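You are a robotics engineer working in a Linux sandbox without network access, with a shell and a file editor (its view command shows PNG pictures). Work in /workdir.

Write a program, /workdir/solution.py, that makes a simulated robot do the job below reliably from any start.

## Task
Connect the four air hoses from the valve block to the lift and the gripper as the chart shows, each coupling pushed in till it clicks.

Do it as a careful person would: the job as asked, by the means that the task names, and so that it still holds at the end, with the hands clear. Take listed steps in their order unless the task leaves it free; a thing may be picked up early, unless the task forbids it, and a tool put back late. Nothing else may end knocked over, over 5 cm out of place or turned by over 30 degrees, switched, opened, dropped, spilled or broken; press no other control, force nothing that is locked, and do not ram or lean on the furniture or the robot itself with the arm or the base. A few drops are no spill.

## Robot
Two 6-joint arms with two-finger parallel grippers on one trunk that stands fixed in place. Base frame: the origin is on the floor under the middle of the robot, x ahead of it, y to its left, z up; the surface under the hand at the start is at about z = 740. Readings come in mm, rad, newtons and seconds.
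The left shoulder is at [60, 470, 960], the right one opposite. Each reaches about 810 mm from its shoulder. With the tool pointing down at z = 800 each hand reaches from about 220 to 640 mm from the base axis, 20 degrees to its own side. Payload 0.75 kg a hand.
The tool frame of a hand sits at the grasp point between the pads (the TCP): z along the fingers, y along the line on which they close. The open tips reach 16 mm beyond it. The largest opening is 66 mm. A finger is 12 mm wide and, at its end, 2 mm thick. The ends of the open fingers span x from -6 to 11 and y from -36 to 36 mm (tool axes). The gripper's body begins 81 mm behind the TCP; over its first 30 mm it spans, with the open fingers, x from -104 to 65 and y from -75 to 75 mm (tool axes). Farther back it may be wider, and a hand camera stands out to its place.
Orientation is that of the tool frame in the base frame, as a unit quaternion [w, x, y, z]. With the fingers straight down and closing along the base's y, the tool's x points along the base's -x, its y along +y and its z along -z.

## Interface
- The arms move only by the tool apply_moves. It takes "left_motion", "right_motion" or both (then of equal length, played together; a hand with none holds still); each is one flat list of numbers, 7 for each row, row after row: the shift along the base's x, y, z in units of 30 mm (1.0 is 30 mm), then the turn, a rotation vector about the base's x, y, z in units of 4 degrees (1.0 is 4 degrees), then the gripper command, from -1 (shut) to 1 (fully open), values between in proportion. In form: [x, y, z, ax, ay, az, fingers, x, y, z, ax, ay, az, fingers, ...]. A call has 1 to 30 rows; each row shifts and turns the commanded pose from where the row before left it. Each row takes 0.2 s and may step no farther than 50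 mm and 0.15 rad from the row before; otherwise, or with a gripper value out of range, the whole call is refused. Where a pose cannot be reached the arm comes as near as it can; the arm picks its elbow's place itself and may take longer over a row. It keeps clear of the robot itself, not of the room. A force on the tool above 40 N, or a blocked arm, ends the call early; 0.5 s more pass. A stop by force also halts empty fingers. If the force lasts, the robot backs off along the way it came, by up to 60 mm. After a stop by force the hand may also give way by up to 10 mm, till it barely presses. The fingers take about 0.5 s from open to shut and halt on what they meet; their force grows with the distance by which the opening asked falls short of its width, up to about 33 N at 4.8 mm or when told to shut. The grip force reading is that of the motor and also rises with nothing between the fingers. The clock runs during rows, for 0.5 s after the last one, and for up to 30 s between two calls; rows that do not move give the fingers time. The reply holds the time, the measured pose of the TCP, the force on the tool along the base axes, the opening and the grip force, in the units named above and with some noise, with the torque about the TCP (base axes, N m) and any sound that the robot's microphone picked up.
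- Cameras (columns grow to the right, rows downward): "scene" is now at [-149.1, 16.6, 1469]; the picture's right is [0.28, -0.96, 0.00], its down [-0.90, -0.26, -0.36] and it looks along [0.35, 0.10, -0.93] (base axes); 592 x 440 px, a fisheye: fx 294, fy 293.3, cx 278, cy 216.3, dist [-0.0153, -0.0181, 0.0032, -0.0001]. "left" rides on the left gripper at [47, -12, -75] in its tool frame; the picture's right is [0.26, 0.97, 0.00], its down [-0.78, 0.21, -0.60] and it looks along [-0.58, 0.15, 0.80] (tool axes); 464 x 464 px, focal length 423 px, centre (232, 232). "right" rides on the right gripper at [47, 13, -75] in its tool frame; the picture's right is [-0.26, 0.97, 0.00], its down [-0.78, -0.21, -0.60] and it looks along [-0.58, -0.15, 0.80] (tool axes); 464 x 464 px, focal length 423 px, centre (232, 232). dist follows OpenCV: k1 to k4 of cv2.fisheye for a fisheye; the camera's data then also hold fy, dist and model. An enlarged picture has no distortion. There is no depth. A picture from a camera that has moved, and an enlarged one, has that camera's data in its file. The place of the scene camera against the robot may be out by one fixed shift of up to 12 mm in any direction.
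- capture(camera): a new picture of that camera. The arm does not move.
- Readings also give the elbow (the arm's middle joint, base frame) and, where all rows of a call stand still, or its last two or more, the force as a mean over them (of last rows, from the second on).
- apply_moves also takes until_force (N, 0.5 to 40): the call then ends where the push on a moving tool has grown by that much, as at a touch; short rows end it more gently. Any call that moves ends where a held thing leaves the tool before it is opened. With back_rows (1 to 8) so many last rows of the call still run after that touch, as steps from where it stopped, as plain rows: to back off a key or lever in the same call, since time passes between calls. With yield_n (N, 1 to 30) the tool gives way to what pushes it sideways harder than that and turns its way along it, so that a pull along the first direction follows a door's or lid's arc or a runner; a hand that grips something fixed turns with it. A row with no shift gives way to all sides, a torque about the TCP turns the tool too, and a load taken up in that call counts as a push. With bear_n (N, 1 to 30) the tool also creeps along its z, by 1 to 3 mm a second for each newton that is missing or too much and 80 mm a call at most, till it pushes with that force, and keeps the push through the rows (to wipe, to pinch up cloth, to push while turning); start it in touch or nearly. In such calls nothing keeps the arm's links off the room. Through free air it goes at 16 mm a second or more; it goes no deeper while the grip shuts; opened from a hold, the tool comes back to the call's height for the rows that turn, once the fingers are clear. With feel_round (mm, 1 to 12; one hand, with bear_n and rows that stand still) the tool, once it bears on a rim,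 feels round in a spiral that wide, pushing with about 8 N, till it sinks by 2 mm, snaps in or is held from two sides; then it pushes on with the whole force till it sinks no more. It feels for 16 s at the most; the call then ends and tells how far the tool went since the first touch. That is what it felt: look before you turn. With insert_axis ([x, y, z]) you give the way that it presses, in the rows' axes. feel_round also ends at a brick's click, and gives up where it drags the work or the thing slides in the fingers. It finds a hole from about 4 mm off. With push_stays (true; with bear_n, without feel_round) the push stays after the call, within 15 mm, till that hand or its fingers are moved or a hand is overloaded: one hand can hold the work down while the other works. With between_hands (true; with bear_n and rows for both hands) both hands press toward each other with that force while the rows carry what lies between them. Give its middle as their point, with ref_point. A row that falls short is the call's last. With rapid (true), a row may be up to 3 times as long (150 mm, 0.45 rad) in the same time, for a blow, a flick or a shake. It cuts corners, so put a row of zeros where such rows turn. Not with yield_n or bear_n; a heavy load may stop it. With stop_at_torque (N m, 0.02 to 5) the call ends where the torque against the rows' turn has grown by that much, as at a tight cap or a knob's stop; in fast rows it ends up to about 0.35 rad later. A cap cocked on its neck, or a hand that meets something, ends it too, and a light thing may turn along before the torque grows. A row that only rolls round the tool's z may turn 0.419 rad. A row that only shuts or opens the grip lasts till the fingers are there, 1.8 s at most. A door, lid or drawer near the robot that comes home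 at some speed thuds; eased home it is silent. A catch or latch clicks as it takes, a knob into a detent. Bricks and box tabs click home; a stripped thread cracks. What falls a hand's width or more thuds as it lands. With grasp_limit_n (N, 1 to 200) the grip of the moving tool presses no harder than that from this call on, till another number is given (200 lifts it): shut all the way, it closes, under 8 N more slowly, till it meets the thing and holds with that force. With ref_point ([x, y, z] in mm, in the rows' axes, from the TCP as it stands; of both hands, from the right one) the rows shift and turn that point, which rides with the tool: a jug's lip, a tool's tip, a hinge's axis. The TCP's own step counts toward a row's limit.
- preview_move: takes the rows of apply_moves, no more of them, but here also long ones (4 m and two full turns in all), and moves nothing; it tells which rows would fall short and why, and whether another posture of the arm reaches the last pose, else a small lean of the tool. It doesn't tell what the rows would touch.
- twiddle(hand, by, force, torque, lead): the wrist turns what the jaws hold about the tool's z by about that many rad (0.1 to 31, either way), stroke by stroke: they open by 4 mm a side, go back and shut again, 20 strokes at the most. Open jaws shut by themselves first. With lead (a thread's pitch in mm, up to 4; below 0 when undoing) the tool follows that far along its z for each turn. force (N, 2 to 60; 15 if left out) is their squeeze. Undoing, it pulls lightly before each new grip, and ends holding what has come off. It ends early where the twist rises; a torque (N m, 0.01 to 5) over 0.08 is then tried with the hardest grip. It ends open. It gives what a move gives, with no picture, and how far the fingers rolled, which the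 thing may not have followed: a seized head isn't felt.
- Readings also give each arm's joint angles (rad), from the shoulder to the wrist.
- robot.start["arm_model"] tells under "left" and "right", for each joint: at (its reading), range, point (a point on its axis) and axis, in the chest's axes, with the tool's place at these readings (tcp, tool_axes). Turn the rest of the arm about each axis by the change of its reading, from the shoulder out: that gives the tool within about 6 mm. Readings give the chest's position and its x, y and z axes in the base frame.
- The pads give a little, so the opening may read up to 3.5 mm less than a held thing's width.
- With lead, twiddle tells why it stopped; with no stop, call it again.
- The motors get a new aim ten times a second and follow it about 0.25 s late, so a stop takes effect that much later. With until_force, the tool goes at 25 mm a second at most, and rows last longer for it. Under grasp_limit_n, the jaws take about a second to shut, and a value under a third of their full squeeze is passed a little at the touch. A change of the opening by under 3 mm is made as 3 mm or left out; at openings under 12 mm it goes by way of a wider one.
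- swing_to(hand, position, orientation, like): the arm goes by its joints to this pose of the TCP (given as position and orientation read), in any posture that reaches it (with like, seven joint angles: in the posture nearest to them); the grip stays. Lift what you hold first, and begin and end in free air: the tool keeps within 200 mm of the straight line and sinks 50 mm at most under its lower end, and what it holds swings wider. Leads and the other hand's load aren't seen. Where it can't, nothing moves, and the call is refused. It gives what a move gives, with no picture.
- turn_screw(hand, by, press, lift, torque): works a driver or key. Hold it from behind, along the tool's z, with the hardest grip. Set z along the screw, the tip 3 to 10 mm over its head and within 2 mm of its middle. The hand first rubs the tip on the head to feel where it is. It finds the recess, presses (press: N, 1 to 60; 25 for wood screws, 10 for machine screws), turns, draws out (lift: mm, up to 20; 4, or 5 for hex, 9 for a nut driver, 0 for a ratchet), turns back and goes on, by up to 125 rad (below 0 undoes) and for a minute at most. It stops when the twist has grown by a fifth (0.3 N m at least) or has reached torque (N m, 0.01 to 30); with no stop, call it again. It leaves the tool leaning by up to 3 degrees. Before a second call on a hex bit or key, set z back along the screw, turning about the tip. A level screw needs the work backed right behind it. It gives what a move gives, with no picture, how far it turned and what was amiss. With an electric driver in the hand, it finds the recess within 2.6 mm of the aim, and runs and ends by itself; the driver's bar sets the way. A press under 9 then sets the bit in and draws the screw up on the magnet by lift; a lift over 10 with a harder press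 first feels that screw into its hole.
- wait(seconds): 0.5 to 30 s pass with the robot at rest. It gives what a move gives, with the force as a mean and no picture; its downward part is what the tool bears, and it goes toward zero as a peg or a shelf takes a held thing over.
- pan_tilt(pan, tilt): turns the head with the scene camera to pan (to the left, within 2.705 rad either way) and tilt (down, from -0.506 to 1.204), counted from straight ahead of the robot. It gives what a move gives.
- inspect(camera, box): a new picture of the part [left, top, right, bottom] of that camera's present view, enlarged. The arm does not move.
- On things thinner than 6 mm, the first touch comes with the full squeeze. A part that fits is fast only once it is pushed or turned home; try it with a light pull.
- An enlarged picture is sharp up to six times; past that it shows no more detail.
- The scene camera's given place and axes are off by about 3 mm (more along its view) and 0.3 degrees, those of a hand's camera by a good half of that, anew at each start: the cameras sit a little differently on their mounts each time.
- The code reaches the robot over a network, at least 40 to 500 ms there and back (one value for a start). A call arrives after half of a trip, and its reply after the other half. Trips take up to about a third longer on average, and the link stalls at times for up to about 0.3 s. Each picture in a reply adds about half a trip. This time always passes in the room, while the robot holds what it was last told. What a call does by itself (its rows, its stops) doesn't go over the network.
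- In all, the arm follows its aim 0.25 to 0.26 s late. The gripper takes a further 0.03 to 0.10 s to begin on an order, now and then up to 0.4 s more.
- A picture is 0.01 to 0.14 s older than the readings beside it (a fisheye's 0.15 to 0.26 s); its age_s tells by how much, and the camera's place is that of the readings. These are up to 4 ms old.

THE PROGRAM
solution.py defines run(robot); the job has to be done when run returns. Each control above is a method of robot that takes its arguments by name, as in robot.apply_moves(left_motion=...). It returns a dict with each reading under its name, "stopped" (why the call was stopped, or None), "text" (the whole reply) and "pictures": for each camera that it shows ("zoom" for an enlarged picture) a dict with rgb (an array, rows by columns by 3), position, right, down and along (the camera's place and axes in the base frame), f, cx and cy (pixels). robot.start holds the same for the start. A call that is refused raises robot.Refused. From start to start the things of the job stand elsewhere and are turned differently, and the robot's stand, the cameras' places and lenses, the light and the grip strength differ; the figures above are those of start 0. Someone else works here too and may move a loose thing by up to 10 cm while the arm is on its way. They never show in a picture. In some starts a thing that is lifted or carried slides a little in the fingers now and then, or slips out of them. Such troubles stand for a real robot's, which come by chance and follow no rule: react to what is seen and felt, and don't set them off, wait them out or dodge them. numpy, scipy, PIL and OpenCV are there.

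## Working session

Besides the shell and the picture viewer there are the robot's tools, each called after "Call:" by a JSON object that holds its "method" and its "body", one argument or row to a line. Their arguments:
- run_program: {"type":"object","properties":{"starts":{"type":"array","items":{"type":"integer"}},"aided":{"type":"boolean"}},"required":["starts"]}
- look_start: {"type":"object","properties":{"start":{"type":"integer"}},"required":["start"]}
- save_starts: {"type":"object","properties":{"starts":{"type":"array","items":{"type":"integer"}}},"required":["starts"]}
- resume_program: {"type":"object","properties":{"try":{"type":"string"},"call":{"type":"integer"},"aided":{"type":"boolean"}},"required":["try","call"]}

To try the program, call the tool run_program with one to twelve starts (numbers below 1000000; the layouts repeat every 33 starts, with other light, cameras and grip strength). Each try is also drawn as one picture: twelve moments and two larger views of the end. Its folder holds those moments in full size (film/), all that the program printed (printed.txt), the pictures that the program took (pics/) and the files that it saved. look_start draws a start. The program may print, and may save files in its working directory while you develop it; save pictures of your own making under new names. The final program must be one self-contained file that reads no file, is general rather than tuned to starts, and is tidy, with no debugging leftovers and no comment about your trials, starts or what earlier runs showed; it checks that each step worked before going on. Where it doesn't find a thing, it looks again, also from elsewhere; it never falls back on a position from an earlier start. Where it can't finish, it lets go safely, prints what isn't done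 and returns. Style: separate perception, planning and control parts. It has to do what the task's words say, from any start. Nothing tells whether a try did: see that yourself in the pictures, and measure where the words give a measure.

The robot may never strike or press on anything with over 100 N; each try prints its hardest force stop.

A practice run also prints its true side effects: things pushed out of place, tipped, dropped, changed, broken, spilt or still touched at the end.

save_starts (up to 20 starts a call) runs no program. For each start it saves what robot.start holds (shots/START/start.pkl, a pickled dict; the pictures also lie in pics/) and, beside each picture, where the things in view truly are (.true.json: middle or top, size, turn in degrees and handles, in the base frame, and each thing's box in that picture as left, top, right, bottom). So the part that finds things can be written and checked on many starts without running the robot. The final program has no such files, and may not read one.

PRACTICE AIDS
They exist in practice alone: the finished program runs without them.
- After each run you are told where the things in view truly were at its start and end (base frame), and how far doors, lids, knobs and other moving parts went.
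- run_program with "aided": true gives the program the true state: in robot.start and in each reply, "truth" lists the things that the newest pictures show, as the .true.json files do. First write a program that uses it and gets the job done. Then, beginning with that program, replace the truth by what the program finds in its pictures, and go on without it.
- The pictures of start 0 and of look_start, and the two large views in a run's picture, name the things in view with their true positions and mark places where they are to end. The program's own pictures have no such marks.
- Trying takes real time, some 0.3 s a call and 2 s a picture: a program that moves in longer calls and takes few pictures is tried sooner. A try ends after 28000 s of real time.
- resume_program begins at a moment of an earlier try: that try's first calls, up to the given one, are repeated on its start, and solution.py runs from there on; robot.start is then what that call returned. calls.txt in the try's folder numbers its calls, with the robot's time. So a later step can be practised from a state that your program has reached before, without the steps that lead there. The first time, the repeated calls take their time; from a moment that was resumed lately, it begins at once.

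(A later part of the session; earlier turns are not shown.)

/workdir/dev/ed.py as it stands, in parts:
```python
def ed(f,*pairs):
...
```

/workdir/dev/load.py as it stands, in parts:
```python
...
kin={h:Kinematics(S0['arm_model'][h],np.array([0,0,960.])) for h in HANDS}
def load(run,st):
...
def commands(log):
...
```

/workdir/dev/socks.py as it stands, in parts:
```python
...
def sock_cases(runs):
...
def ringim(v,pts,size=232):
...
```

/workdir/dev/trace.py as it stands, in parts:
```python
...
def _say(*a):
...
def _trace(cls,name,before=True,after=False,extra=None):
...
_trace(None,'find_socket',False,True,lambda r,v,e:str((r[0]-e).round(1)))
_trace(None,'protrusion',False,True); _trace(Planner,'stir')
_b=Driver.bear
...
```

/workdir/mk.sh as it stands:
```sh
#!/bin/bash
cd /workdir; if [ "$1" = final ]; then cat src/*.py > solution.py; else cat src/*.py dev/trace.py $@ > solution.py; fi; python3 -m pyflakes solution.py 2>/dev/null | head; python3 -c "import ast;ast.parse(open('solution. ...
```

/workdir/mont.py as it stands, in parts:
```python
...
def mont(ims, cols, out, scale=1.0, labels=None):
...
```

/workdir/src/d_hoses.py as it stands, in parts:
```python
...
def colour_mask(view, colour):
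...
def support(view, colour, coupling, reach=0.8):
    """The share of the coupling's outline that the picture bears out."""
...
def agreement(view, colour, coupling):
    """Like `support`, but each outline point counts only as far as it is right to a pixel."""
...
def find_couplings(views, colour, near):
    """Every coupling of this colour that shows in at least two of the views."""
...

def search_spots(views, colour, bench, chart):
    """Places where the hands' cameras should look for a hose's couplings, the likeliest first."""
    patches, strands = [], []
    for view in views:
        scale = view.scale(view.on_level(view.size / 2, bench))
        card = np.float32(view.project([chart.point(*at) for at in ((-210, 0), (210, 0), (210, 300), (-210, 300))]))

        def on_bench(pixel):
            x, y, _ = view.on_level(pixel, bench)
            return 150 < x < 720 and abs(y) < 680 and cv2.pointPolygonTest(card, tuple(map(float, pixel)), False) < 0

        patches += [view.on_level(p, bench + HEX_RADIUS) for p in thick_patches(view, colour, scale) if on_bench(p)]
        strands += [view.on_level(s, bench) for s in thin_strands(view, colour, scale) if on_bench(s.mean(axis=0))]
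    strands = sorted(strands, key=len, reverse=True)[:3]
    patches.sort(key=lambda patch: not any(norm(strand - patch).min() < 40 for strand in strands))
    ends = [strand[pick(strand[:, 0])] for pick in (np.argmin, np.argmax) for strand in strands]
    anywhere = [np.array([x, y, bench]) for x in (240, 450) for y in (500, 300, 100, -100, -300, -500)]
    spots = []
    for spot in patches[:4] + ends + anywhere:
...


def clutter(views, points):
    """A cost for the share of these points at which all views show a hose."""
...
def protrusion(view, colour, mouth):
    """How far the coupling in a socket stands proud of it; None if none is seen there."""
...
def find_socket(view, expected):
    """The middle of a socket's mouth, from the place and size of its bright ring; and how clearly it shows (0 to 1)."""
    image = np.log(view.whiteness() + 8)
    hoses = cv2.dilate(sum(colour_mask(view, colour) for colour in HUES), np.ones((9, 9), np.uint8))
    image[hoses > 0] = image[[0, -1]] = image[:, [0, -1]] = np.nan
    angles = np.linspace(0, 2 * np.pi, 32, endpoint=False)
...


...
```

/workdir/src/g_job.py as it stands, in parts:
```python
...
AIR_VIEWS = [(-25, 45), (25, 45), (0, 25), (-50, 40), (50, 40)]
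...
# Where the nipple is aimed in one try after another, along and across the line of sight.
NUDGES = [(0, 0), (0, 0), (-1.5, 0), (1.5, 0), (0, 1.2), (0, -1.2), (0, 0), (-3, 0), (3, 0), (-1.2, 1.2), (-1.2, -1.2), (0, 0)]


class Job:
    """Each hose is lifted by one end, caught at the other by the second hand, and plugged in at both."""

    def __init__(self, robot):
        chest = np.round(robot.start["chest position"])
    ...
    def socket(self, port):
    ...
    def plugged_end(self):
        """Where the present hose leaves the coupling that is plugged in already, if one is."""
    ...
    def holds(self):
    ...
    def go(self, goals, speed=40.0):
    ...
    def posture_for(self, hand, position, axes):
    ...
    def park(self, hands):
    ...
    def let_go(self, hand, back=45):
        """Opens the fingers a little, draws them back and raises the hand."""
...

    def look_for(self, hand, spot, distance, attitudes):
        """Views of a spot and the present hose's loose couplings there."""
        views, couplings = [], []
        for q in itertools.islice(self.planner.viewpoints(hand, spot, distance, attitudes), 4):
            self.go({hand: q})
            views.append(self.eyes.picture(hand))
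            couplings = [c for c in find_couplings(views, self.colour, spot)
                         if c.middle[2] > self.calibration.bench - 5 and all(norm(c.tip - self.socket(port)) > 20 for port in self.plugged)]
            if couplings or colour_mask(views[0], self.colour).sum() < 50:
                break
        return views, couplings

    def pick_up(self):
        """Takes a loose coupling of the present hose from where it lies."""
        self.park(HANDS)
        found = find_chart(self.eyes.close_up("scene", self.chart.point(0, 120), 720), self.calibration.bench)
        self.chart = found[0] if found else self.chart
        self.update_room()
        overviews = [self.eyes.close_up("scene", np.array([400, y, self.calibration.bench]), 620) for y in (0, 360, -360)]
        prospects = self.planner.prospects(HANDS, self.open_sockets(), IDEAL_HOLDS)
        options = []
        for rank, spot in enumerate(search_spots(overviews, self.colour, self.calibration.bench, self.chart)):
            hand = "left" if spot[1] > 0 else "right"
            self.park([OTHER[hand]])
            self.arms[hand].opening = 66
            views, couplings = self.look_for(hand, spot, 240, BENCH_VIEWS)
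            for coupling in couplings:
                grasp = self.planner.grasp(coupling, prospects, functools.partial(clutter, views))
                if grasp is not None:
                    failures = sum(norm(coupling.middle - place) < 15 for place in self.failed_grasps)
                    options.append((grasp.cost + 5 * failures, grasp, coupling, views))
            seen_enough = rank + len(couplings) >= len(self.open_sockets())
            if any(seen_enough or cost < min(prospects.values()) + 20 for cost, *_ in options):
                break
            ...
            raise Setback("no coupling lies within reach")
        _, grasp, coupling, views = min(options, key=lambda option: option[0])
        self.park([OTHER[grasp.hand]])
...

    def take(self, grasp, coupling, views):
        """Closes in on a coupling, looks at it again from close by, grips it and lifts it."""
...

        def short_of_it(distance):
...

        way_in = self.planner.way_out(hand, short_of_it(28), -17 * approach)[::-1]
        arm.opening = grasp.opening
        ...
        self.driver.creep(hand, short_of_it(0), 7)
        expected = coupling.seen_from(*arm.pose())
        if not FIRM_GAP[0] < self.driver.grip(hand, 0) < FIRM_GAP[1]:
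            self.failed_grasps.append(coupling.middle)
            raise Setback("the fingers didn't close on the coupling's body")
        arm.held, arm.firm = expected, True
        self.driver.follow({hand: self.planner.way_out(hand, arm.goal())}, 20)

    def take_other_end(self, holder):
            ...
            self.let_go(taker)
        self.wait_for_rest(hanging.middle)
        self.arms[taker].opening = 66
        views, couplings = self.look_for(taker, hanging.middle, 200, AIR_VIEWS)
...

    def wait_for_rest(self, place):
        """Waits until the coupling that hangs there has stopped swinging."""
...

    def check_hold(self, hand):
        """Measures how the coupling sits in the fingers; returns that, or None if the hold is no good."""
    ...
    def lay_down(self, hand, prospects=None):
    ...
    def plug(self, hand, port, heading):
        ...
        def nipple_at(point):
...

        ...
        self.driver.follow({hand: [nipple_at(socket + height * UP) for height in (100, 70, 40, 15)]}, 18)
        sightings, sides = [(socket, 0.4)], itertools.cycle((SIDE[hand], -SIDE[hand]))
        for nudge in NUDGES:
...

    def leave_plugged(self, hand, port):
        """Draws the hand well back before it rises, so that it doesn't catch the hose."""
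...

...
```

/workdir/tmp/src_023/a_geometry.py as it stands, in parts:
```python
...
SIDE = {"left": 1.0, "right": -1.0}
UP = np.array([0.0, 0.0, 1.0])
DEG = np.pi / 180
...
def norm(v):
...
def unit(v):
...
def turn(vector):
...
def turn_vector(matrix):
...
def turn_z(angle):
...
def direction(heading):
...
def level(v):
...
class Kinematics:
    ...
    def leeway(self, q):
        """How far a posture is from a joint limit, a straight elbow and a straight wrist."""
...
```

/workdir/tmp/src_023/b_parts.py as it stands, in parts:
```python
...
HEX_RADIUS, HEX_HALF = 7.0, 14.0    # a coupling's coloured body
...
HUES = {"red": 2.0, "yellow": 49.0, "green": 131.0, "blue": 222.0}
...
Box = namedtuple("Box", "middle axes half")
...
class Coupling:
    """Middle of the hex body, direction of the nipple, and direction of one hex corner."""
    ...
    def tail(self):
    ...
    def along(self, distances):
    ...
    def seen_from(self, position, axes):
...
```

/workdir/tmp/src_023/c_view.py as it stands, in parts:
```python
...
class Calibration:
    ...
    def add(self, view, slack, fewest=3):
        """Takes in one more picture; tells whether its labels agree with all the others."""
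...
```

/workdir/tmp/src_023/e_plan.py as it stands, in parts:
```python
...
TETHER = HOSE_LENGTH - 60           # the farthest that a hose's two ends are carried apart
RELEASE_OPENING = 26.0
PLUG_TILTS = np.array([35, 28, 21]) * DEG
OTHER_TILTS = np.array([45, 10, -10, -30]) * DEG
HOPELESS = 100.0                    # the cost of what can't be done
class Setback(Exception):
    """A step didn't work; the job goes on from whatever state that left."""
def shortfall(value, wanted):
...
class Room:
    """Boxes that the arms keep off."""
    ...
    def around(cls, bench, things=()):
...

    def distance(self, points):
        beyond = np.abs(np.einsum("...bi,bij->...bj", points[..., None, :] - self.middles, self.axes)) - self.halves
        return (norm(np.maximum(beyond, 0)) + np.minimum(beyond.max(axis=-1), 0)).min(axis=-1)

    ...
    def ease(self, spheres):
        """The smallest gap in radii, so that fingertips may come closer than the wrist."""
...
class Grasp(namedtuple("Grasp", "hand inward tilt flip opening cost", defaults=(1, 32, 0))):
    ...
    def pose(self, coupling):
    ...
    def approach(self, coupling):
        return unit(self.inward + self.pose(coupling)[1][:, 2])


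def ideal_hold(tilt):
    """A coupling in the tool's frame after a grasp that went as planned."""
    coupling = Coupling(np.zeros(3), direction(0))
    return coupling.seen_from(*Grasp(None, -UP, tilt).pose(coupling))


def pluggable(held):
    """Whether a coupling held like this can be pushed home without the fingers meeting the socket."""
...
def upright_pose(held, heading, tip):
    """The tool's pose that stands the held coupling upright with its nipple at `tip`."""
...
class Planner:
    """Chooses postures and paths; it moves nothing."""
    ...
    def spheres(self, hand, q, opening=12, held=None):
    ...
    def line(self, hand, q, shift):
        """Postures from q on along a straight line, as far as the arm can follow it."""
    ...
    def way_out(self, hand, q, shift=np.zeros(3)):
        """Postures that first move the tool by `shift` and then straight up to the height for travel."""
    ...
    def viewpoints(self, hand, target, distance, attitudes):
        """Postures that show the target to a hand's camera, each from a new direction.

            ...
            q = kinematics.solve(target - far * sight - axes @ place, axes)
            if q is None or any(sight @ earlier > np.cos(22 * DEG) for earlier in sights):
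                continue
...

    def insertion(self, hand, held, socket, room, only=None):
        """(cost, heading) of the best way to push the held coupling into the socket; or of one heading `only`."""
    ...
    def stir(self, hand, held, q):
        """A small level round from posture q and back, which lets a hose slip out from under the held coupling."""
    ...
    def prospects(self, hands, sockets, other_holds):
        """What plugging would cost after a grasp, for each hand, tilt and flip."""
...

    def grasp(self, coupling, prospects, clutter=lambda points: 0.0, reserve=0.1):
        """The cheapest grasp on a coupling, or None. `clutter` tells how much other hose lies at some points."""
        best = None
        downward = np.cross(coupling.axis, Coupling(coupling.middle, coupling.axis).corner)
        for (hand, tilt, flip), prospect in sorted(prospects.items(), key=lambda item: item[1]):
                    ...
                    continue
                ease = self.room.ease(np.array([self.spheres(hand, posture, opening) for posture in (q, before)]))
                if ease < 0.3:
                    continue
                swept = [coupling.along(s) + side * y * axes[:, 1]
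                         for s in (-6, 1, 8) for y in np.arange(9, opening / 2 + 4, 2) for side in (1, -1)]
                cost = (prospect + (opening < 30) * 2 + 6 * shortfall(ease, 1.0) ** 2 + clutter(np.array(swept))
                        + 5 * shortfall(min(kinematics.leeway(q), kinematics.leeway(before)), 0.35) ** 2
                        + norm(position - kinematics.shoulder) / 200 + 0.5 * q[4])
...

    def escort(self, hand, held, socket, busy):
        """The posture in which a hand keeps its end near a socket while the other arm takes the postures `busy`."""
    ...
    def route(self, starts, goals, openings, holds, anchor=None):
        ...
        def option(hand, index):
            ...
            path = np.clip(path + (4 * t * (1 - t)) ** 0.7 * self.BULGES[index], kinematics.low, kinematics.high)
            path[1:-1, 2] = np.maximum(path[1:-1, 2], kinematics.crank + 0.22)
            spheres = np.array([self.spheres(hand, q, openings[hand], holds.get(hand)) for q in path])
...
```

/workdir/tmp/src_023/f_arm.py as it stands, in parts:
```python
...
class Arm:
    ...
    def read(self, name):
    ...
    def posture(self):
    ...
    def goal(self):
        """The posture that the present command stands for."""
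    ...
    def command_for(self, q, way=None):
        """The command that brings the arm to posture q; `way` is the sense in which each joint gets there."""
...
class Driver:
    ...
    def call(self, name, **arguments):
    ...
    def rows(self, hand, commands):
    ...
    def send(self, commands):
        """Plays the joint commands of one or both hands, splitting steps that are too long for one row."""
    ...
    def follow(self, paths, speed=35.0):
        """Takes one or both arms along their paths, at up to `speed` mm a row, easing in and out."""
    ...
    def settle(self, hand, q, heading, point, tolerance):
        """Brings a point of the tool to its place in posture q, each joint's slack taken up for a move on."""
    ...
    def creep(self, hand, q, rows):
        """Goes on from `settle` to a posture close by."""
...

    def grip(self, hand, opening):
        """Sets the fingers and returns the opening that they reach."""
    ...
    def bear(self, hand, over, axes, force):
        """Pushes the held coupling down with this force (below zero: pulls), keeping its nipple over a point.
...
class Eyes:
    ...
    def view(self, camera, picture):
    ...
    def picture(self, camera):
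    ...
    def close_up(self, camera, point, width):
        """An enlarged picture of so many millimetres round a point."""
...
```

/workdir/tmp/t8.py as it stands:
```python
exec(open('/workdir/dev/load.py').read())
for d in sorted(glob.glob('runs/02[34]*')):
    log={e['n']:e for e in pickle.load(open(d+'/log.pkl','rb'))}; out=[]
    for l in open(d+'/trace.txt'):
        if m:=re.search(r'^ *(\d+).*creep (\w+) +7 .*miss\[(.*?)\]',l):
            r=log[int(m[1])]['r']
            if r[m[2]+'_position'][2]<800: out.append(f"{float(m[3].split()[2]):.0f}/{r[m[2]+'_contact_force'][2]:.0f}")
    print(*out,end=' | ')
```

```bash
cd /workdir; grep " plug " runs/024_start4/trace.txt | sed -n 3,5p; grep -B1 "feel_for_bore\|push_home" runs/024_start4/trace.txt | grep bear | sed -n 5,20p | sed 's/  */ /g; s/rot\[[^]]*\]//; s/gap.*clk/c/; s/, /,/g'; grep find_socket runs/024_start4/trace.txt | sed -n 3,23p | awk '{printf "%s ",$5}'; cat > tmp/t4.py <<'E'
exec(open('/workdir/dev/socks.py').read())
C=sock_cases([24]); R=[]
for n,v,e,c in C:
    s,sc=find_socket(v,e); R.append((sc,n,ringim(v,[e,s],200),norm(s-e)))
R.sort(key=lambda r:r[0]); print(np.array([r[0] for r in R])[::4]); R=[r for r in R if r[0]<0.72 or r[3]>2.9]; R.sort(key=lambda r:r[1]); print(len(R)); R=[r for i,r in enumerate(R) if '/4/' not in r[1] or not 68<int(r[1].split()[0].split('/')[2])<90]
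mont([r[2] for r in R[:32]],8,'tmp/a.png',1,[f"{r[1][3:]} {r[0]:.2f}" for r in R])
E
python3 tmp/t4.py;  sed -i 's/creep (\\w+) +7/creep +(\\w+) +7/' tmp/t8.py; python3 tmp/t8.py
```

```text
 151  378.9 p56 plug  left (lift 0) -1.72
 343  739.5 p94 plug  right (valve 1) 0.63
 447  980.4 p116 plug  left (gripper 0) -1.91
 212 495.5 p68 bear 4 d[ 0.2 -0.6 -1.8]  F[-6. -3. 8.] c2 T[290.0,217.0,821.0] 1
 234 536.3 p72 bear 4 d[ 0.4 0.4 -1.6]  F[ 4. -3. 5.] c2 T[289.0,216.0,821.0] 3
 257 580.0 p76 bear 4 d[-0. -0.1 -1.8]  F[-2. -3. 6.] c2 T[291.0,216.0,821.0] 2
 279 620.8 p80 bear 4 d[-0.2 -0.2 -1.7]  F[-6. 0. 10.] c2 T[288.0,217.0,821.0] 2
 300 659.0 p84 bear 4 d[-0.1 -0.1 -1.6]  F[-3. -3. 7.] c2 T[289.0,216.0,821.0] 2
 321 697.4 p88 bear 4 d[ 0.5 1.1 -2. ]  F[ 3. -2. 4.] c2 T[290.0,221.0,820.0] 3
 334 720.9 p92 bear 8 d[-0. -0.6 -8.2]  F[-2. -2. 6.] c2 T[289.0,213.0,814.0] 2
 354 766.1 p96 bear 8 d[ 0.1 0.4 -4.1]  F[-1. -4. 8.] c3 T[435.0,85.0,816.0] 2
 367 788.9 p96 bear 23 d[ 1.5 1.4 -12.7]  F[-3. -6. 23.] c3 T[435.0,86.0,812.0] 3
 377 812.2 p98 bear 8 d[ 0. -0. -6.1]  F[-1. -4. 7.] c3 T[435.0,85.0,814.0] 2
 390 834.9 p98 bear 23 d[ 0.9 1. -12.2]  F[-4. -8. 25.] c3 T[434.0,86.0,810.0] 1
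 400 858.1 p100 bear 8 d[ 0.2 0.4 -3.7]  F[ 1. -0. 6.] c3 T[434.0,85.0,817.0] 0
 460 1013.9 p118 bear 8 d[ 0.3 -0.3 -4.3]  F[-0. 0. 8.] c4 T[289.0,-8.0,816.0] 1
 483 1065.1 p122 bear 8 d[-0.9 -0.5 -3.3]  F[1. 1. 6.] c5 T[434.0,-15.0,817.0] 0
 558 1252.3 p147 bear 8 d[ 1.2 -0.7 -4.6]  F[-1. 2. 8.] c6 T[434.0,35.0,816.0] 0
 581 1304.4 p153 bear 8 d[-0.7 0.2 -4.6]  F[-2. -0. 7.] c7 T[289.0,-65.0,816.0] 1
V57 V59 V61 V63 V65 V67 V69 V71 V73 V75 V77 V79 V81 V83 V85 V87 V89 V91 V95 V97 V99 [0.06 0.14 0.15 0.36 0.45 0.48 0.52 0.6  0.68 0.77 0.79 0.8  0.81 0.82 0.83 0.84 0.85 0.85 0.86 0.87 0.88 0.89 0.89 0.9  0.9  0.91 0.91 0.92 0.93 0.94]
37
2/1 1/2 2/2 2/6 | 1/3 1/5 2/9 1/4 | 1/5 2/6 2/8 1/2 | 1/5 2/7 2/10 4/13 2/3 | 2/10 2/6 3/8 1/3 | 1/7 3/7 3/7 3/7 2/10 | 3/10 2/6 2/6 3/6 | 1/4 2/7 | 2/6 2/2 2/5 2/8 | 1/5 2/3 2/7 2/8 | 1/4 3/11 2/9 0/4 |  | 3/5 3/7 4/8 2/9 2/8 | 2/4 1/5 1/4 2/4 |  | 1/7 4/6 3/7 2/5 | 1/5 | 3/10 2/7 2/8 3/17 2/12 | 
```

View /workdir/tmp/a.png

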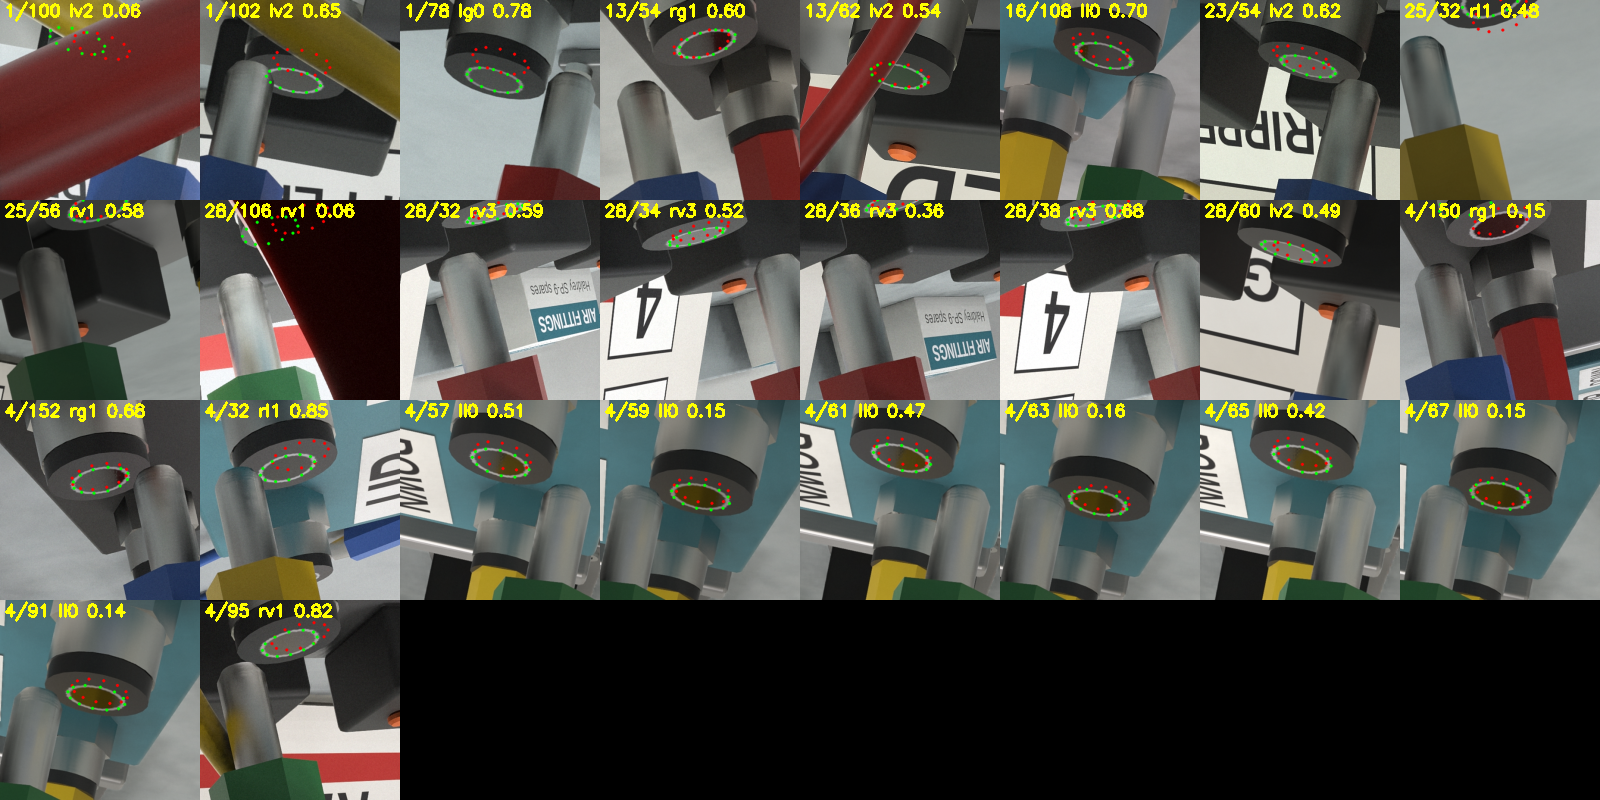

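```bash
cd /workdir; ls src; diff <(cat src/*.py dev/trace.py) solution.py | head -5
```

```text
a_geometry.py
b_parts.py
c_view.py
d_hoses.py
e_plan.py
f_arm.py
g_job.py
```

```bash
cd /workdir; cat > tmp/t7.py <<'E'
exec(open('/workdir/dev/load.py').read())
P=Planner(kin,None); print(kin['left'].low,kin['left'].high,kin['left'].upper,kin['left'].fore,kin['left'].hand,kin['left'].shoulder)
def col(h,q):
    S=P.spheres(h,q,66)[:-6]; s=kin[h].shoulder; return (norm(S[:,:3]-np.c_[np.tile(s[:2],(len(S),1)),np.clip(S[:,2],830,s[2])])-S[:,3]).min()
V,log=load(24,21)
for e,h,Q in commands(log):
    if e['n']==42: print([round(col(h,q)) for q in Q])
for d in sorted(glob.glob('runs/02[34]*')):
    log=pickle.load(open(d+'/log.pkl','rb')); m=[(round(col(h,q)),round(q[2],2)) for e,h,Q in commands(log) if 'out of reach' not in e['r']['text'] for q in Q[::2] if q is not None]
    print(d[9:],min(m)[0],float(max(x[1] for x in m)),end='; ')
E
python3 tmp/t7.py; cat > dev/looks.py <<'E'
exec(open('/workdir/dev/load.py').read())
def look_cases(runs):
    for d in sorted(sum((glob.glob(f'/workdir/runs/{r:03d}_start*') for r in runs),[])):
        run,st=map(int,re.findall(r'\d+',d.split('/')[-1])); V,log=load(run,st)
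        for l in open(d+'/trace.txt'):
            if m:=re.search(r'look_for +\w+ \[(.*?)\].*-> \(\((V.*?)\)',l):
                vs=[V[int(x[1:])] for x in m[2].split()]
                if len(vs)>1: yield f'{run}/{st}/{m[2].split()[0][1:]}',vs,np.array(m[1].split(),float)
E
cat > tmp/t9.py <<'E'
exec(open('/workdir/dev/looks.py').read())
good=[];bad=[]
for n,vs,spot in look_cases([23,24]):
    col=vs[0].e['colour']; T=[t for v in vs for t in v.e['truth'] if t['name']==col+' coupling']
    for c in find_couplings(vs,col,spot):
        t=min(T,key=lambda t:norm(c.middle-t['centre'])); s=sorted(support(v,col,c,0.5) for v in vs)[-2]; a=sorted(agreement(v,col,c) for v in vs)[-2]
        ok=norm(c.along(2.5)-t['centre'])<13 and abs(np.arccos(-c.axis[2])/DEG-t['tilt'])<10
        (good if ok else bad).append((round(s,2),round(float(a),2),n))
print(len(good),sorted(good)[:14]); print(np.percentile([g[:2] for g in good],[5,25,50],axis=0)); print(len(bad),sorted(bad)[::-1][:14])
E
python3 tmp/t9.py
```

```text
[-3.05 -1.82  0.03 -3.05 -1.83 -3.05] [3.05 1.22 3.11 3.05 2.2  3.05] 305.8505026969875 300.03463133445115 199.74856695355794 [ 60. 470. 960.]
[130, 128, 125, 123, 111, 99, 88, 77, 68, 63, 61, 61, 61]
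start0 122 2.52; start11 181 2.39; start17 75 2.68; start18 98 2.61; start2 199 2.49; start8 70 2.67; start1 202 2.43; start12 205 2.4; start13 164 2.49; start16 77 2.68; start19 170 2.49; start21 87 2.62; start23 203 2.48; start25 195 2.52; start27 156 2.48; start28 205 2.46; start32 142 2.57; start4 112 2.62; 212 [(0.6, 0.36, '23/0/182'), (0.6, 0.48, '23/8/62'), (0.61, 0.35, '23/0/207'), (0.62, 0.57, '23/0/192'), (0.62, 0.58, '23/0/135'), (0.63, 0.45, '23/0/180'), (0.64, 0.56, '23/0/219'), (0.64, 0.57, '23/0/165'), (0.65, 0.45, '23/0/150'), (0.69, 0.5, '23/0/123'), (0.81, 0.59, '23/0/219'), (0.82, 0.59, '23/0/192'), (0.85, 0.58, '23/0/135'), (0.87, 0.57, '23/0/165')]
[[0.82 0.58]
 [0.98 0.77]
 [1.   0.87]]
29 [(0.98, 0.8, '24/25/68'), (0.98, 0.72, '24/25/68'), (0.98, 0.56, '24/25/44'), (0.97, 0.52, '24/25/50'), (0.96, 0.56, '24/25/44'), (0.8, 0.49, '23/0/180'), (0.8, 0.44, '23/0/150'), (0.79, 0.49, '24/27/20'), (0.79, 0.39, '23/18/26'), (0.78, 0.49, '24/27/55'), (0.78, 0.44, '23/0/207'), (0.77, 0.51, '24/27/41'), (0.77, 0.47, '24/27/48'), (0.77, 0.46, '24/27/27')]
```

```bash
cd /workdir; cat > dev/bias.py <<'E'
import re,sys,glob,numpy as np
np.set_printoptions(precision=2,suppress=True,linewidth=180)
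arr=lambda s:np.array(s.split(),float)
S={'left':[],'right':[]}; L={'left':[],'right':[]}; tab=[]
for f in sorted(sum((glob.glob(f'/workdir/runs/{a}*/trace.txt') for a in sys.argv[1:]),[])):
    for l in open(f):
        l=re.sub(" +"," ",l)
        if m:=re.search(r' plug (\w+) \((\w+) (\d)\) (\S+)',l): hand,hd=m[1],float(m[4]); k=0; R=np.array([[np.cos(hd),np.sin(hd),0],[-np.sin(hd),np.cos(hd),0],[0,0,1]])
        if m:=re.search(r'settle (\d) miss\[(.*?)\]',l): sm=arr(m[2])
        if m:=re.search(r'creep.*miss\[(.*?)\]',l): cm=arr(m[1])
        if 'feel_begin' in l: rows=[]; k+=1
        if m:=re.search(r'bear (\S+) d\[(.*?)\]',l): rows.append(R@arr(m[2]))
        if 'feel_for_bore' in l and k<=2:
            L[hand].append(np.r_[(R@sm)[:2],(R@(cm-sm))[:2]]); ok=len(rows)==2 and 'True' in l; tab.append([*(R@cm)[:2],ok])
            if ok: S[hand].append(rows[1][:2])
for h in S: print(h,'sunk at',len(S[h]),np.mean(S[h],0),np.std(S[h],0),'settle, creep drift',len(L[h]),np.mean(L[h],0),np.std(L[h],0))
tab=np.array(tab)
for j in (0,1): print([(lo,int(s.sum()),round(tab[s,2].mean(),2)) for lo,hi in ((-9,-1),(-1,-.4),(-.4,.2),(.2,.8),(.8,1.4),(1.4,9)) if (s:=(tab[:,j]>=lo)&(tab[:,j]<hi)).any()])
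E
python3 dev/bias.py 024 | sed 's/np.float64//g'
```

```text
left sunk at 19 [0.99 0.05] [0.63 0.44] settle, creep drift 47 [ 0.01  0.02  0.75 -0.29] [0.53 0.46 0.75 0.63]
right sunk at 24 [-0.06 -0.23] [0.68 0.79] settle, creep drift 36 [ 0.09 -0.11  0.25  0.15] [0.55 0.49 0.55 0.8 ]
[(-9, 2, (0.5)), (-1, 4, (0.75)), (-0.4, 13, (0.62)), (0.2, 28, (0.64)), (0.8, 32, (0.34)), (1.4, 4, (0.5))]
[(-9, 7, (0.29)), (-1, 18, (0.61)), (-0.4, 35, (0.46)), (0.2, 16, (0.62)), (0.8, 5, (0.6)), (1.4, 2, (0.5))]
```

```bash
cd /workdir; cp -r src tmp/src_024; cat > tmp/e1.py <<'E'
exec(open('/workdir/dev/ed.py').read())
ed('d_hoses.py',
'''    hoses = cv2.dilate(sum(colour_mask(view, colour) for colour in HUES), np.ones((9, 9), np.uint8))
    image[hoses > 0] = image[[0, -1]]''','''    image[[0, -1]]''',
'''def search_spots(''','''def clearly_seen(views, colour, coupling):
    return sorted(support(view, colour, coupling, 0.5) for view in views)[-2] > 0.88


def search_spots(''')
ed('e_plan.py',
'OTHER_TILTS = np.array([45, 10, -10, -30]) * DEG','OTHER_TILTS = np.array([45, 10, -10, -30, 65, 85, -55]) * DEG',
'RELEASE_OPENING = 26.0\n','RELEASE_OPENING = 26.0\nMOST_FOLD = 2.55                    # of the elbow; beyond it the hand may meet its own arm\n',
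'''    def distance(self, points):
        beyond''','''    def with_hose_over(self, place):
        return Room(self.boxes + [Box(place + 200 * UP, np.eye(3), [3, 3, 135])])

    def distance(self, points):
        beyond''',
'if q is None or any(sight @ earlier','if q is None or q[2] > MOST_FOLD or any(sight @ earlier',
'path[1:-1, 2] = np.maximum(path[1:-1, 2], kinematics.crank + 0.22)','path[1:-1, 2] = np.clip(path[1:-1, 2], kinematics.crank + 0.22, max(MOST_FOLD, *path[[0, -1], 2]))',
('    def grasp(self, coupling, prospects,','        downward = '),
'''    def grasp(self, coupling, prospects, penalty=lambda grasp, coupling: 0.0, reserve=0.1, room=None):
        """The cheapest grasp on a coupling, or None."""
        best, room = None, room or self.room
''',
'ease = self.room.ease(np.array([self.spheres(hand, posture, opening)','ease = room.ease(np.array([self.spheres(hand, posture, opening)',
('                swept = [coupling.along(s)','                        + 5 * shortfall(min(kinematics.leeway(q)'),
'''                cost = (prospect + (opening < 30) * 2 + 6 * shortfall(ease, 1.0) ** 2 + penalty(grasp, coupling)
''',
'''        return unit(self.inward + self.pose(coupling)[1][:, 2])
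''','''        return unit(self.inward + self.pose(coupling)[1][:, 2])

    def swept(self, coupling):
        """Points beside the coupling over which the fingers pass as they shut."""
        closing = self.pose(coupling)[1][:, 1]
        return np.array([coupling.along(s) + side * y * closing
                         for s in (-6, 1, 8) for y in np.arange(9, self.opening / 2 + 4, 2) for side in (1, -1)])
''',
'''    def escort(self''','''    def rolled(self, hand, q, angle):
        """Posture q with the hand rolled about its fingers, as far as the wrist allows."""
        kinematics = self.kinematics[hand]
        return np.r_[q[:5], np.clip(q[5] + angle, kinematics.low[5] + 0.1, kinematics.high[5] - 0.1)]

    def escort(self''')
ed('f_arm.py',
'''    def grip(self, hand, opening):''','''    def ease_off(self, hand):
        """Stops pressing on whatever the hand has come down on."""
        arm = self.arms[hand]
        if arm.read("contact_force")[2] > 9:
            self.send({hand: [arm.command_for(arm.posture(), arm.way)] * 2})

    def grip(self, hand, opening):''')
ed('g_job.py',
('NUDGES = [','\n\n\nclass Job'),
'''NUDGES = [(0, 0), (0, 0), (0, 0), (1.4, 0), (-1.4, 0), (0, 1.1), (0, -1.1), (0, 0), (2.8, 0), (-2.8, 0),
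          (1.2, 1.2), (-1.2, -1.2), (1.2, -1.2), (-1.2, 1.2), (4.2, 0), (-4.2, 0)]''',
('    def look_for(','    def pick_up('),
'''    def look_for(self, hand, spot, distance, attitudes):
        """Views of a spot and the present hose's loose couplings there; what is only glimpsed gets a second look."""
        def is_loose(c):
            return (min(c.tip[2], c.tail[2]) > self.calibration.bench - 5
                    and all(norm(c.middle - HEX_HALF * UP - self.socket(port)) > 12 for port in self.plugged))

        views, couplings = [], []
        for most in (4, 3):
            for q in itertools.islice(self.planner.viewpoints(hand, spot, distance, attitudes), most):
                self.go({hand: q})
                views.append(self.eyes.picture(hand))
                couplings = list(filter(is_loose, find_couplings(views, self.colour, spot)))
                clear = [c for c in couplings if clearly_seen(views, self.colour, c)]
                if clear or colour_mask(views[0], self.colour).sum() < 50:
                    return views, clear
                if couplings and norm(couplings[0].middle - spot) > 30:
                    break
            else:
                break
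            spot = couplings[0].middle
        return views, couplings

    def repeats_failure(self, grasp, coupling):
        """A cost for each like grasp that has failed."""
        position, axes = grasp.pose(coupling)
        return 5 * sum(norm(position - p) < 20 and norm(turn_vector(axes @ a.T)) < 25 * DEG for p, a in self.failed_grasps)

''',
('            for coupling in couplings:\n                grasp = self.planner.grasp(coupling, prospects, func','            seen_enough ='),
'''            for coupling in couplings:
                grasp = self.planner.grasp(coupling, prospects, lambda g, c: self.repeats_failure(g, c) + clutter(views, g.swept(c)))
                if grasp is not None:
                    options.append((grasp, coupling, views))
''',
'cost < min(prospects.values()) + 20 for cost, *_ in options','grasp.cost < min(prospects.values()) + 20 for grasp, *_ in options',
'_, grasp, coupling, views = min(options, key=lambda option: option[0])','grasp, coupling, views = min(options, key=lambda option: option[0].cost)',
'''        way_in = self.planner.way_out(hand, short_of_it(28)''','''        self.failed_grasps.append(grasp.pose(coupling))
        way_in = self.planner.way_out(hand, short_of_it(28)''',
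'''        expected = coupling.seen_from(*arm.pose())
''','''        self.driver.ease_off(hand)
        expected = coupling.seen_from(*arm.pose())
''',
'''            self.failed_grasps.append(coupling.middle)
''','',
'''        arm.held, arm.firm = expected, True
''','''        self.failed_grasps.pop()
        arm.held, arm.firm = expected, True
''',
('        self.wait_for_rest(hanging.middle)\n','    def wait_for_rest'),
'''        for roll in (0, 1.6, -1.6):
            if roll:
                # The hose is stiff enough to stay standing in an arch; tipped sideways it falls over.
                self.park([taker])
                for q in (self.planner.rolled(holder, shown, roll), shown):
                    self.driver.follow({holder: [q]}, 25)
            self.wait_for_rest(hanging.middle)
            self.arms[taker].opening = 66
            views, couplings = self.look_for(taker, hanging.middle, 200, AIR_VIEWS)
            for coupling in couplings:
                room = self.planner.room.with_hose_over(coupling.middle)
                grasp = self.planner.grasp(coupling, prospects, self.repeats_failure, room=room)
                if grasp is not None:
                    return self.take(grasp, coupling, views)
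        self.park([taker])
        self.lay_down(holder)
        raise Setback("the hose's free end didn't hang where it could be taken")

''',
('        sightings, sides = [(socket, 0.4)]','    def leave_plugged'),
'''        sightings, sides = [(socket, 0.4)], itertools.cycle((-SIDE[hand], SIDE[hand]))
        drift = 0.4 * direction(heading)        # how far from its aim the nipple tends to come down
        for nudge in NUDGES:
            for _ in range(2):
                sightings.append(self.sight_socket(hand, socket, heading, next(sides)))
                if max(clarity for _, clarity in sightings) > 0.7:
                    break
            places, clarities = zip(*sightings)
            mouth = np.average(places, axis=0, weights=np.power(clarities, 8))
            aim = mouth + turn_z(heading) @ [*nudge, 0]
            self.driver.settle(hand, nipple_at(aim - drift + 3 * UP), -UP, arm.held.tip, 0.8)
            self.driver.creep(hand, nipple_at(aim - drift - 3 * UP), 3)
            drift = np.clip(drift + 0.4 * level(arm.coupling().tip - aim), -2, 2)
            entered = self.feel_for_bore(hand, aim, heading)
            if entered and self.push_home(hand, mouth, heading):
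                return self.leave_plugged(hand, port)
            self.withdraw(hand, mouth, heading)
            self.driver.follow({hand: [nipple_at(aim + 10 * UP)]}, 5)
            if entered:
                self.driver.follow({hand: self.planner.stir(hand, arm.held, arm.goal())}, 8)
        arm.firm = False
        raise Setback("the coupling won't go into its socket")

    def sight_socket(self, hand, socket, heading, side):
        """Measures the held coupling and the socket from a little short of it and aside, where both are in view."""
        arm, place = self.arms[hand], socket + turn_z(heading) @ [-14, 10 * side, 7]
        self.driver.settle(hand, self.posture_for(hand, *upright_pose(arm.held, heading, place)), -UP, arm.held.tip, 2)
        if self.planner.insertion(hand, self.check_hold(hand), socket, self.planner.room, heading)[1] is None:
            raise Setback("the coupling has shifted in the fingers")
        return find_socket(self.eyes.close_up(hand, socket, 30), socket)

    def press(self, hand, over, heading, force, rock=np.zeros(3)):
        """Bears on the held coupling, upright or rocked a little; returns where its nipple gets to."""
        return self.driver.bear(hand, over, turn(rock) @ upright_pose(self.arms[hand].held, heading, over)[1], force)

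    def feel_for_bore(self, hand, aim, heading):
        """Presses lightly; tells whether the nipple sinks in, as it doesn't where it rests on the rim."""
        rim = self.press(hand, aim, heading, 4)[2]
        return any(self.press(hand, aim, heading, force)[2] < max(rim - 1.4, aim[2] - 4) for force in (8, 11, 4))

    def push_home(self, hand, mouth, heading):
        """Pushes ever harder until the latch clicks, eases off and looks; tells whether the coupling is seated."""
        arm, clicks = self.arms[hand], self.driver.clicks
        rocks = [np.zeros(3)] + [2 * DEG * direction(quarter * np.pi / 2) for quarter in range(4)]
        for pushes in (itertools.product((11, 14, 17, 20), rocks[:1]), itertools.product((18, 23), rocks)):
            centre = arm.coupling().tip
            for force, rock in pushes:
                tip = self.press(hand, centre, heading, force, rock)
                if self.driver.clicks > clicks:
                    # The click comes as the catch is passed, a little before the coupling is seated.
                    self.press(hand, self.press(hand, tip, heading, 15), heading, 1)
                    proud = protrusion(self.eyes.close_up(hand, mouth + HEX_HALF * UP, 56), self.colour, mouth)
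                    return proud is None or proud < 1
                if force > 11 and mouth[2] - tip[2] < 4.5:
                    return False
            self.press(hand, centre, heading, 4)
            if not pluggable(self.check_hold(hand)):
                break
        return False

    def withdraw(self, hand, mouth, heading):
        """Eases a coupling that hasn't latched out of the socket."""
        for force in (0, -3, -6, -9, -3, -12, -6, -15):
            if self.press(hand, self.arms[hand].coupling().tip, heading, force)[2] > mouth[2] - 4.5:
                return
        self.let_go(hand, back=120)
        raise Setback("the coupling is stuck part of the way in")

''')
E
python3 tmp/e1.py; python3 - <<'E'
s=open('/workdir/dev/trace.py').read()
s=s.replace("_trace(Planner,'stir')","_trace(Planner,'stir'); _trace(Planner,'rolled'); _trace(Job,'withdraw')")
open('/workdir/dev/trace.py','w').write(s)
E
cat > dev/drops.py <<'E'

# ---- development only: lets couplings go on purpose, to practise the recovery
import os
_ST=int(re.findall(r'\d+',os.path.basename(os.getcwd()))[-1]) if re.findall(r'\d+',os.path.basename(os.getcwd())) else -1
def _drop(j,hand,why):
    _say('INJECT',why,hand); j.driver.grip(hand,20); j.driver.call('wait',seconds=1); j.driver.grip(hand,0); _G['sb']=_G.get('sb',0)-1
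    raise Setback('let go for practice')
_done=set(); _ss0=Job.sight_socket; _w0=Job.wait_for_rest
def _sight(j,hand,socket,heading,side):
    if _INJ(j) and j.plugged_end() is not None and j.colour not in _done:
        _done.add(j.colour); a=j.arms[hand]
        j.driver.follow({hand:j.planner.line(hand,a.goal(),(10,60,100,30)[(len(_done)+_ST)%4]*UP)},15); _drop(j,hand,'second')
    return _ss0(j,hand,socket,heading,side)
def _wait(j,place):
    if _INJ(j) and len(j.plugged)==(2,4,6)[_ST%3] and j.colour not in _done and len(j.holds())==1:
        _done.add(j.colour); _drop(j,list(j.holds())[0],'whole')
    return _w0(j,place)
_INJ=lambda j:100<=_ST<200
Job.sight_socket=_sight; Job.wait_for_rest=_wait
E
./mk.sh dev/drops.py; cat > tmp/t4.py <<'E'
exec(open('/workdir/dev/socks.py').read())
C=sock_cases([24]); R=[]
for n,v,e,c in C:
    s,sc=find_socket(v,e); R.append((sc,n,s-e))
print(np.sort([r[0] for r in R])[::5]); print(*[f"{n[3:]} {sc:.2f} {d.round(1)};" for sc,n,d in R if sc<0.6 or n[3:8] in ('4/57 ','4/59 ','4/61 ','4/63 ')])
P=Planner(kin,None); P.room=Room.around(740)
for ax in ([-0.2,0.33,-0.92],[0,0,-1],[0.64,0.4,-0.66],[0,-0.6,-0.8]):
    c=Coupling([340,-72,976],ax); pr={('left',t,1):0.7*i for i,t in enumerate(PLUG_TILTS)}
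    for room in (None,P.room.with_hose_over(c.middle)):
        g=P.grasp(c,pr,room=room); print(g and (g.pose(c)[1][:,2],round(g.tilt/DEG),round(g.cost,1)),end=' ')
    print()
E
python3 tmp/t4.py | sed 's/np.float64//g; s/  */ /g'; grep -rn "getcwd\|cwd" runs/024_start1/printed.txt | head -2; ls runs/024_start1 | head -20
```

```text
[0.09 0.5 0.65 0.78 0.79 0.82 0.83 0.84 0.85 0.85 0.87 0.88 0.88 0.89 0.9 0.9 0.91 0.91 0.92 0.92 0.93 0.93 0.93 0.94]
1/100 lv2 0.09 [-6.2 -2.3 -1.7]; 13/62 lv2 0.50 [ 1.5 -1. -0.3]; 25/32 rl1 0.48 [-2.7 -2.8 -0.3]; 25/56 rv1 0.58 [ 0.9 0.7 -0.1]; 28/32 rv3 0.59 [1.8 1. 0.1]; 28/34 rv3 0.52 [ 3.1 2.4 -0.1]; 28/36 rv3 0.36 [1.2 0.2 0.2]; 28/60 lv2 0.49 [ 0. -2. 0.1]; 28/106 rv1 0.17 [-3. -4.9 -1.5]; 4/57 ll0 0.93 [-0.3 -1.3 0.5]; 4/59 ll0 0.93 [-0.1 -0.3 0.7]; 4/61 ll0 0.93 [-0.1 -0.5 0.6]; 4/63 ll0 0.93 [-0.4 -0.3 0.6];
(array([ 0.28, -0.46, -0.85]), 35, (3.5)) (array([-0.33, -0.57, -0.75]), 35, (3.7)) 
(array([ 0.58, -0.58, -0.57]), 35, (3.2)) (array([ 0.58, -0.58, -0.57]), 35, (3.2)) 
(array([ 0.67, -0.52, -0.54]), 35, (3.3)) (array([ 0.8 , -0.47, -0.38]), 35, (3.4)) 
(array([ 0.79, -0.51, -0.33]), 35, (3.3)) (array([ 0.79, -0.51, -0.33]), 35, (3.3)) 
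cal.pkl
calls.txt
film
film.png
log.pkl
pics
printed.txt
solution.py
trace.txt
```

```bash
cd /workdir && ls && wc -l src/* dev/* && cat mk.sh && cat dev/drops.py && cat dev/trace.py
```

```text
dev
exp.py
mk.sh
mont.py
old
pics
runs
sb.sh
shots
show.py
solution.py
src
start0
tmp
tr.sh
    163 src/a_geometry.py
    136 src/b_parts.py
    227 src/c_view.py
    344 src/d_hoses.py
    335 src/e_plan.py
    238 src/f_arm.py
    464 src/g_job.py
      0 dev/__pycache__
    100 dev/base.py
     18 dev/bias.py
     96 dev/common.py
     13 dev/depths.py
     19 dev/drops.py
      8 dev/ed.py
     13 dev/heldtest.py
     15 dev/ins.py
     48 dev/load.py
      8 dev/looks.py
     10 dev/mm.py
     19 dev/plan_test.py
     30 dev/quads.py
      5 dev/rd.py
     23 dev/rec.py
     20 dev/socks.py
     77 dev/trace.py
   2429 totalwc: dev/__pycache__: Is a directory
```

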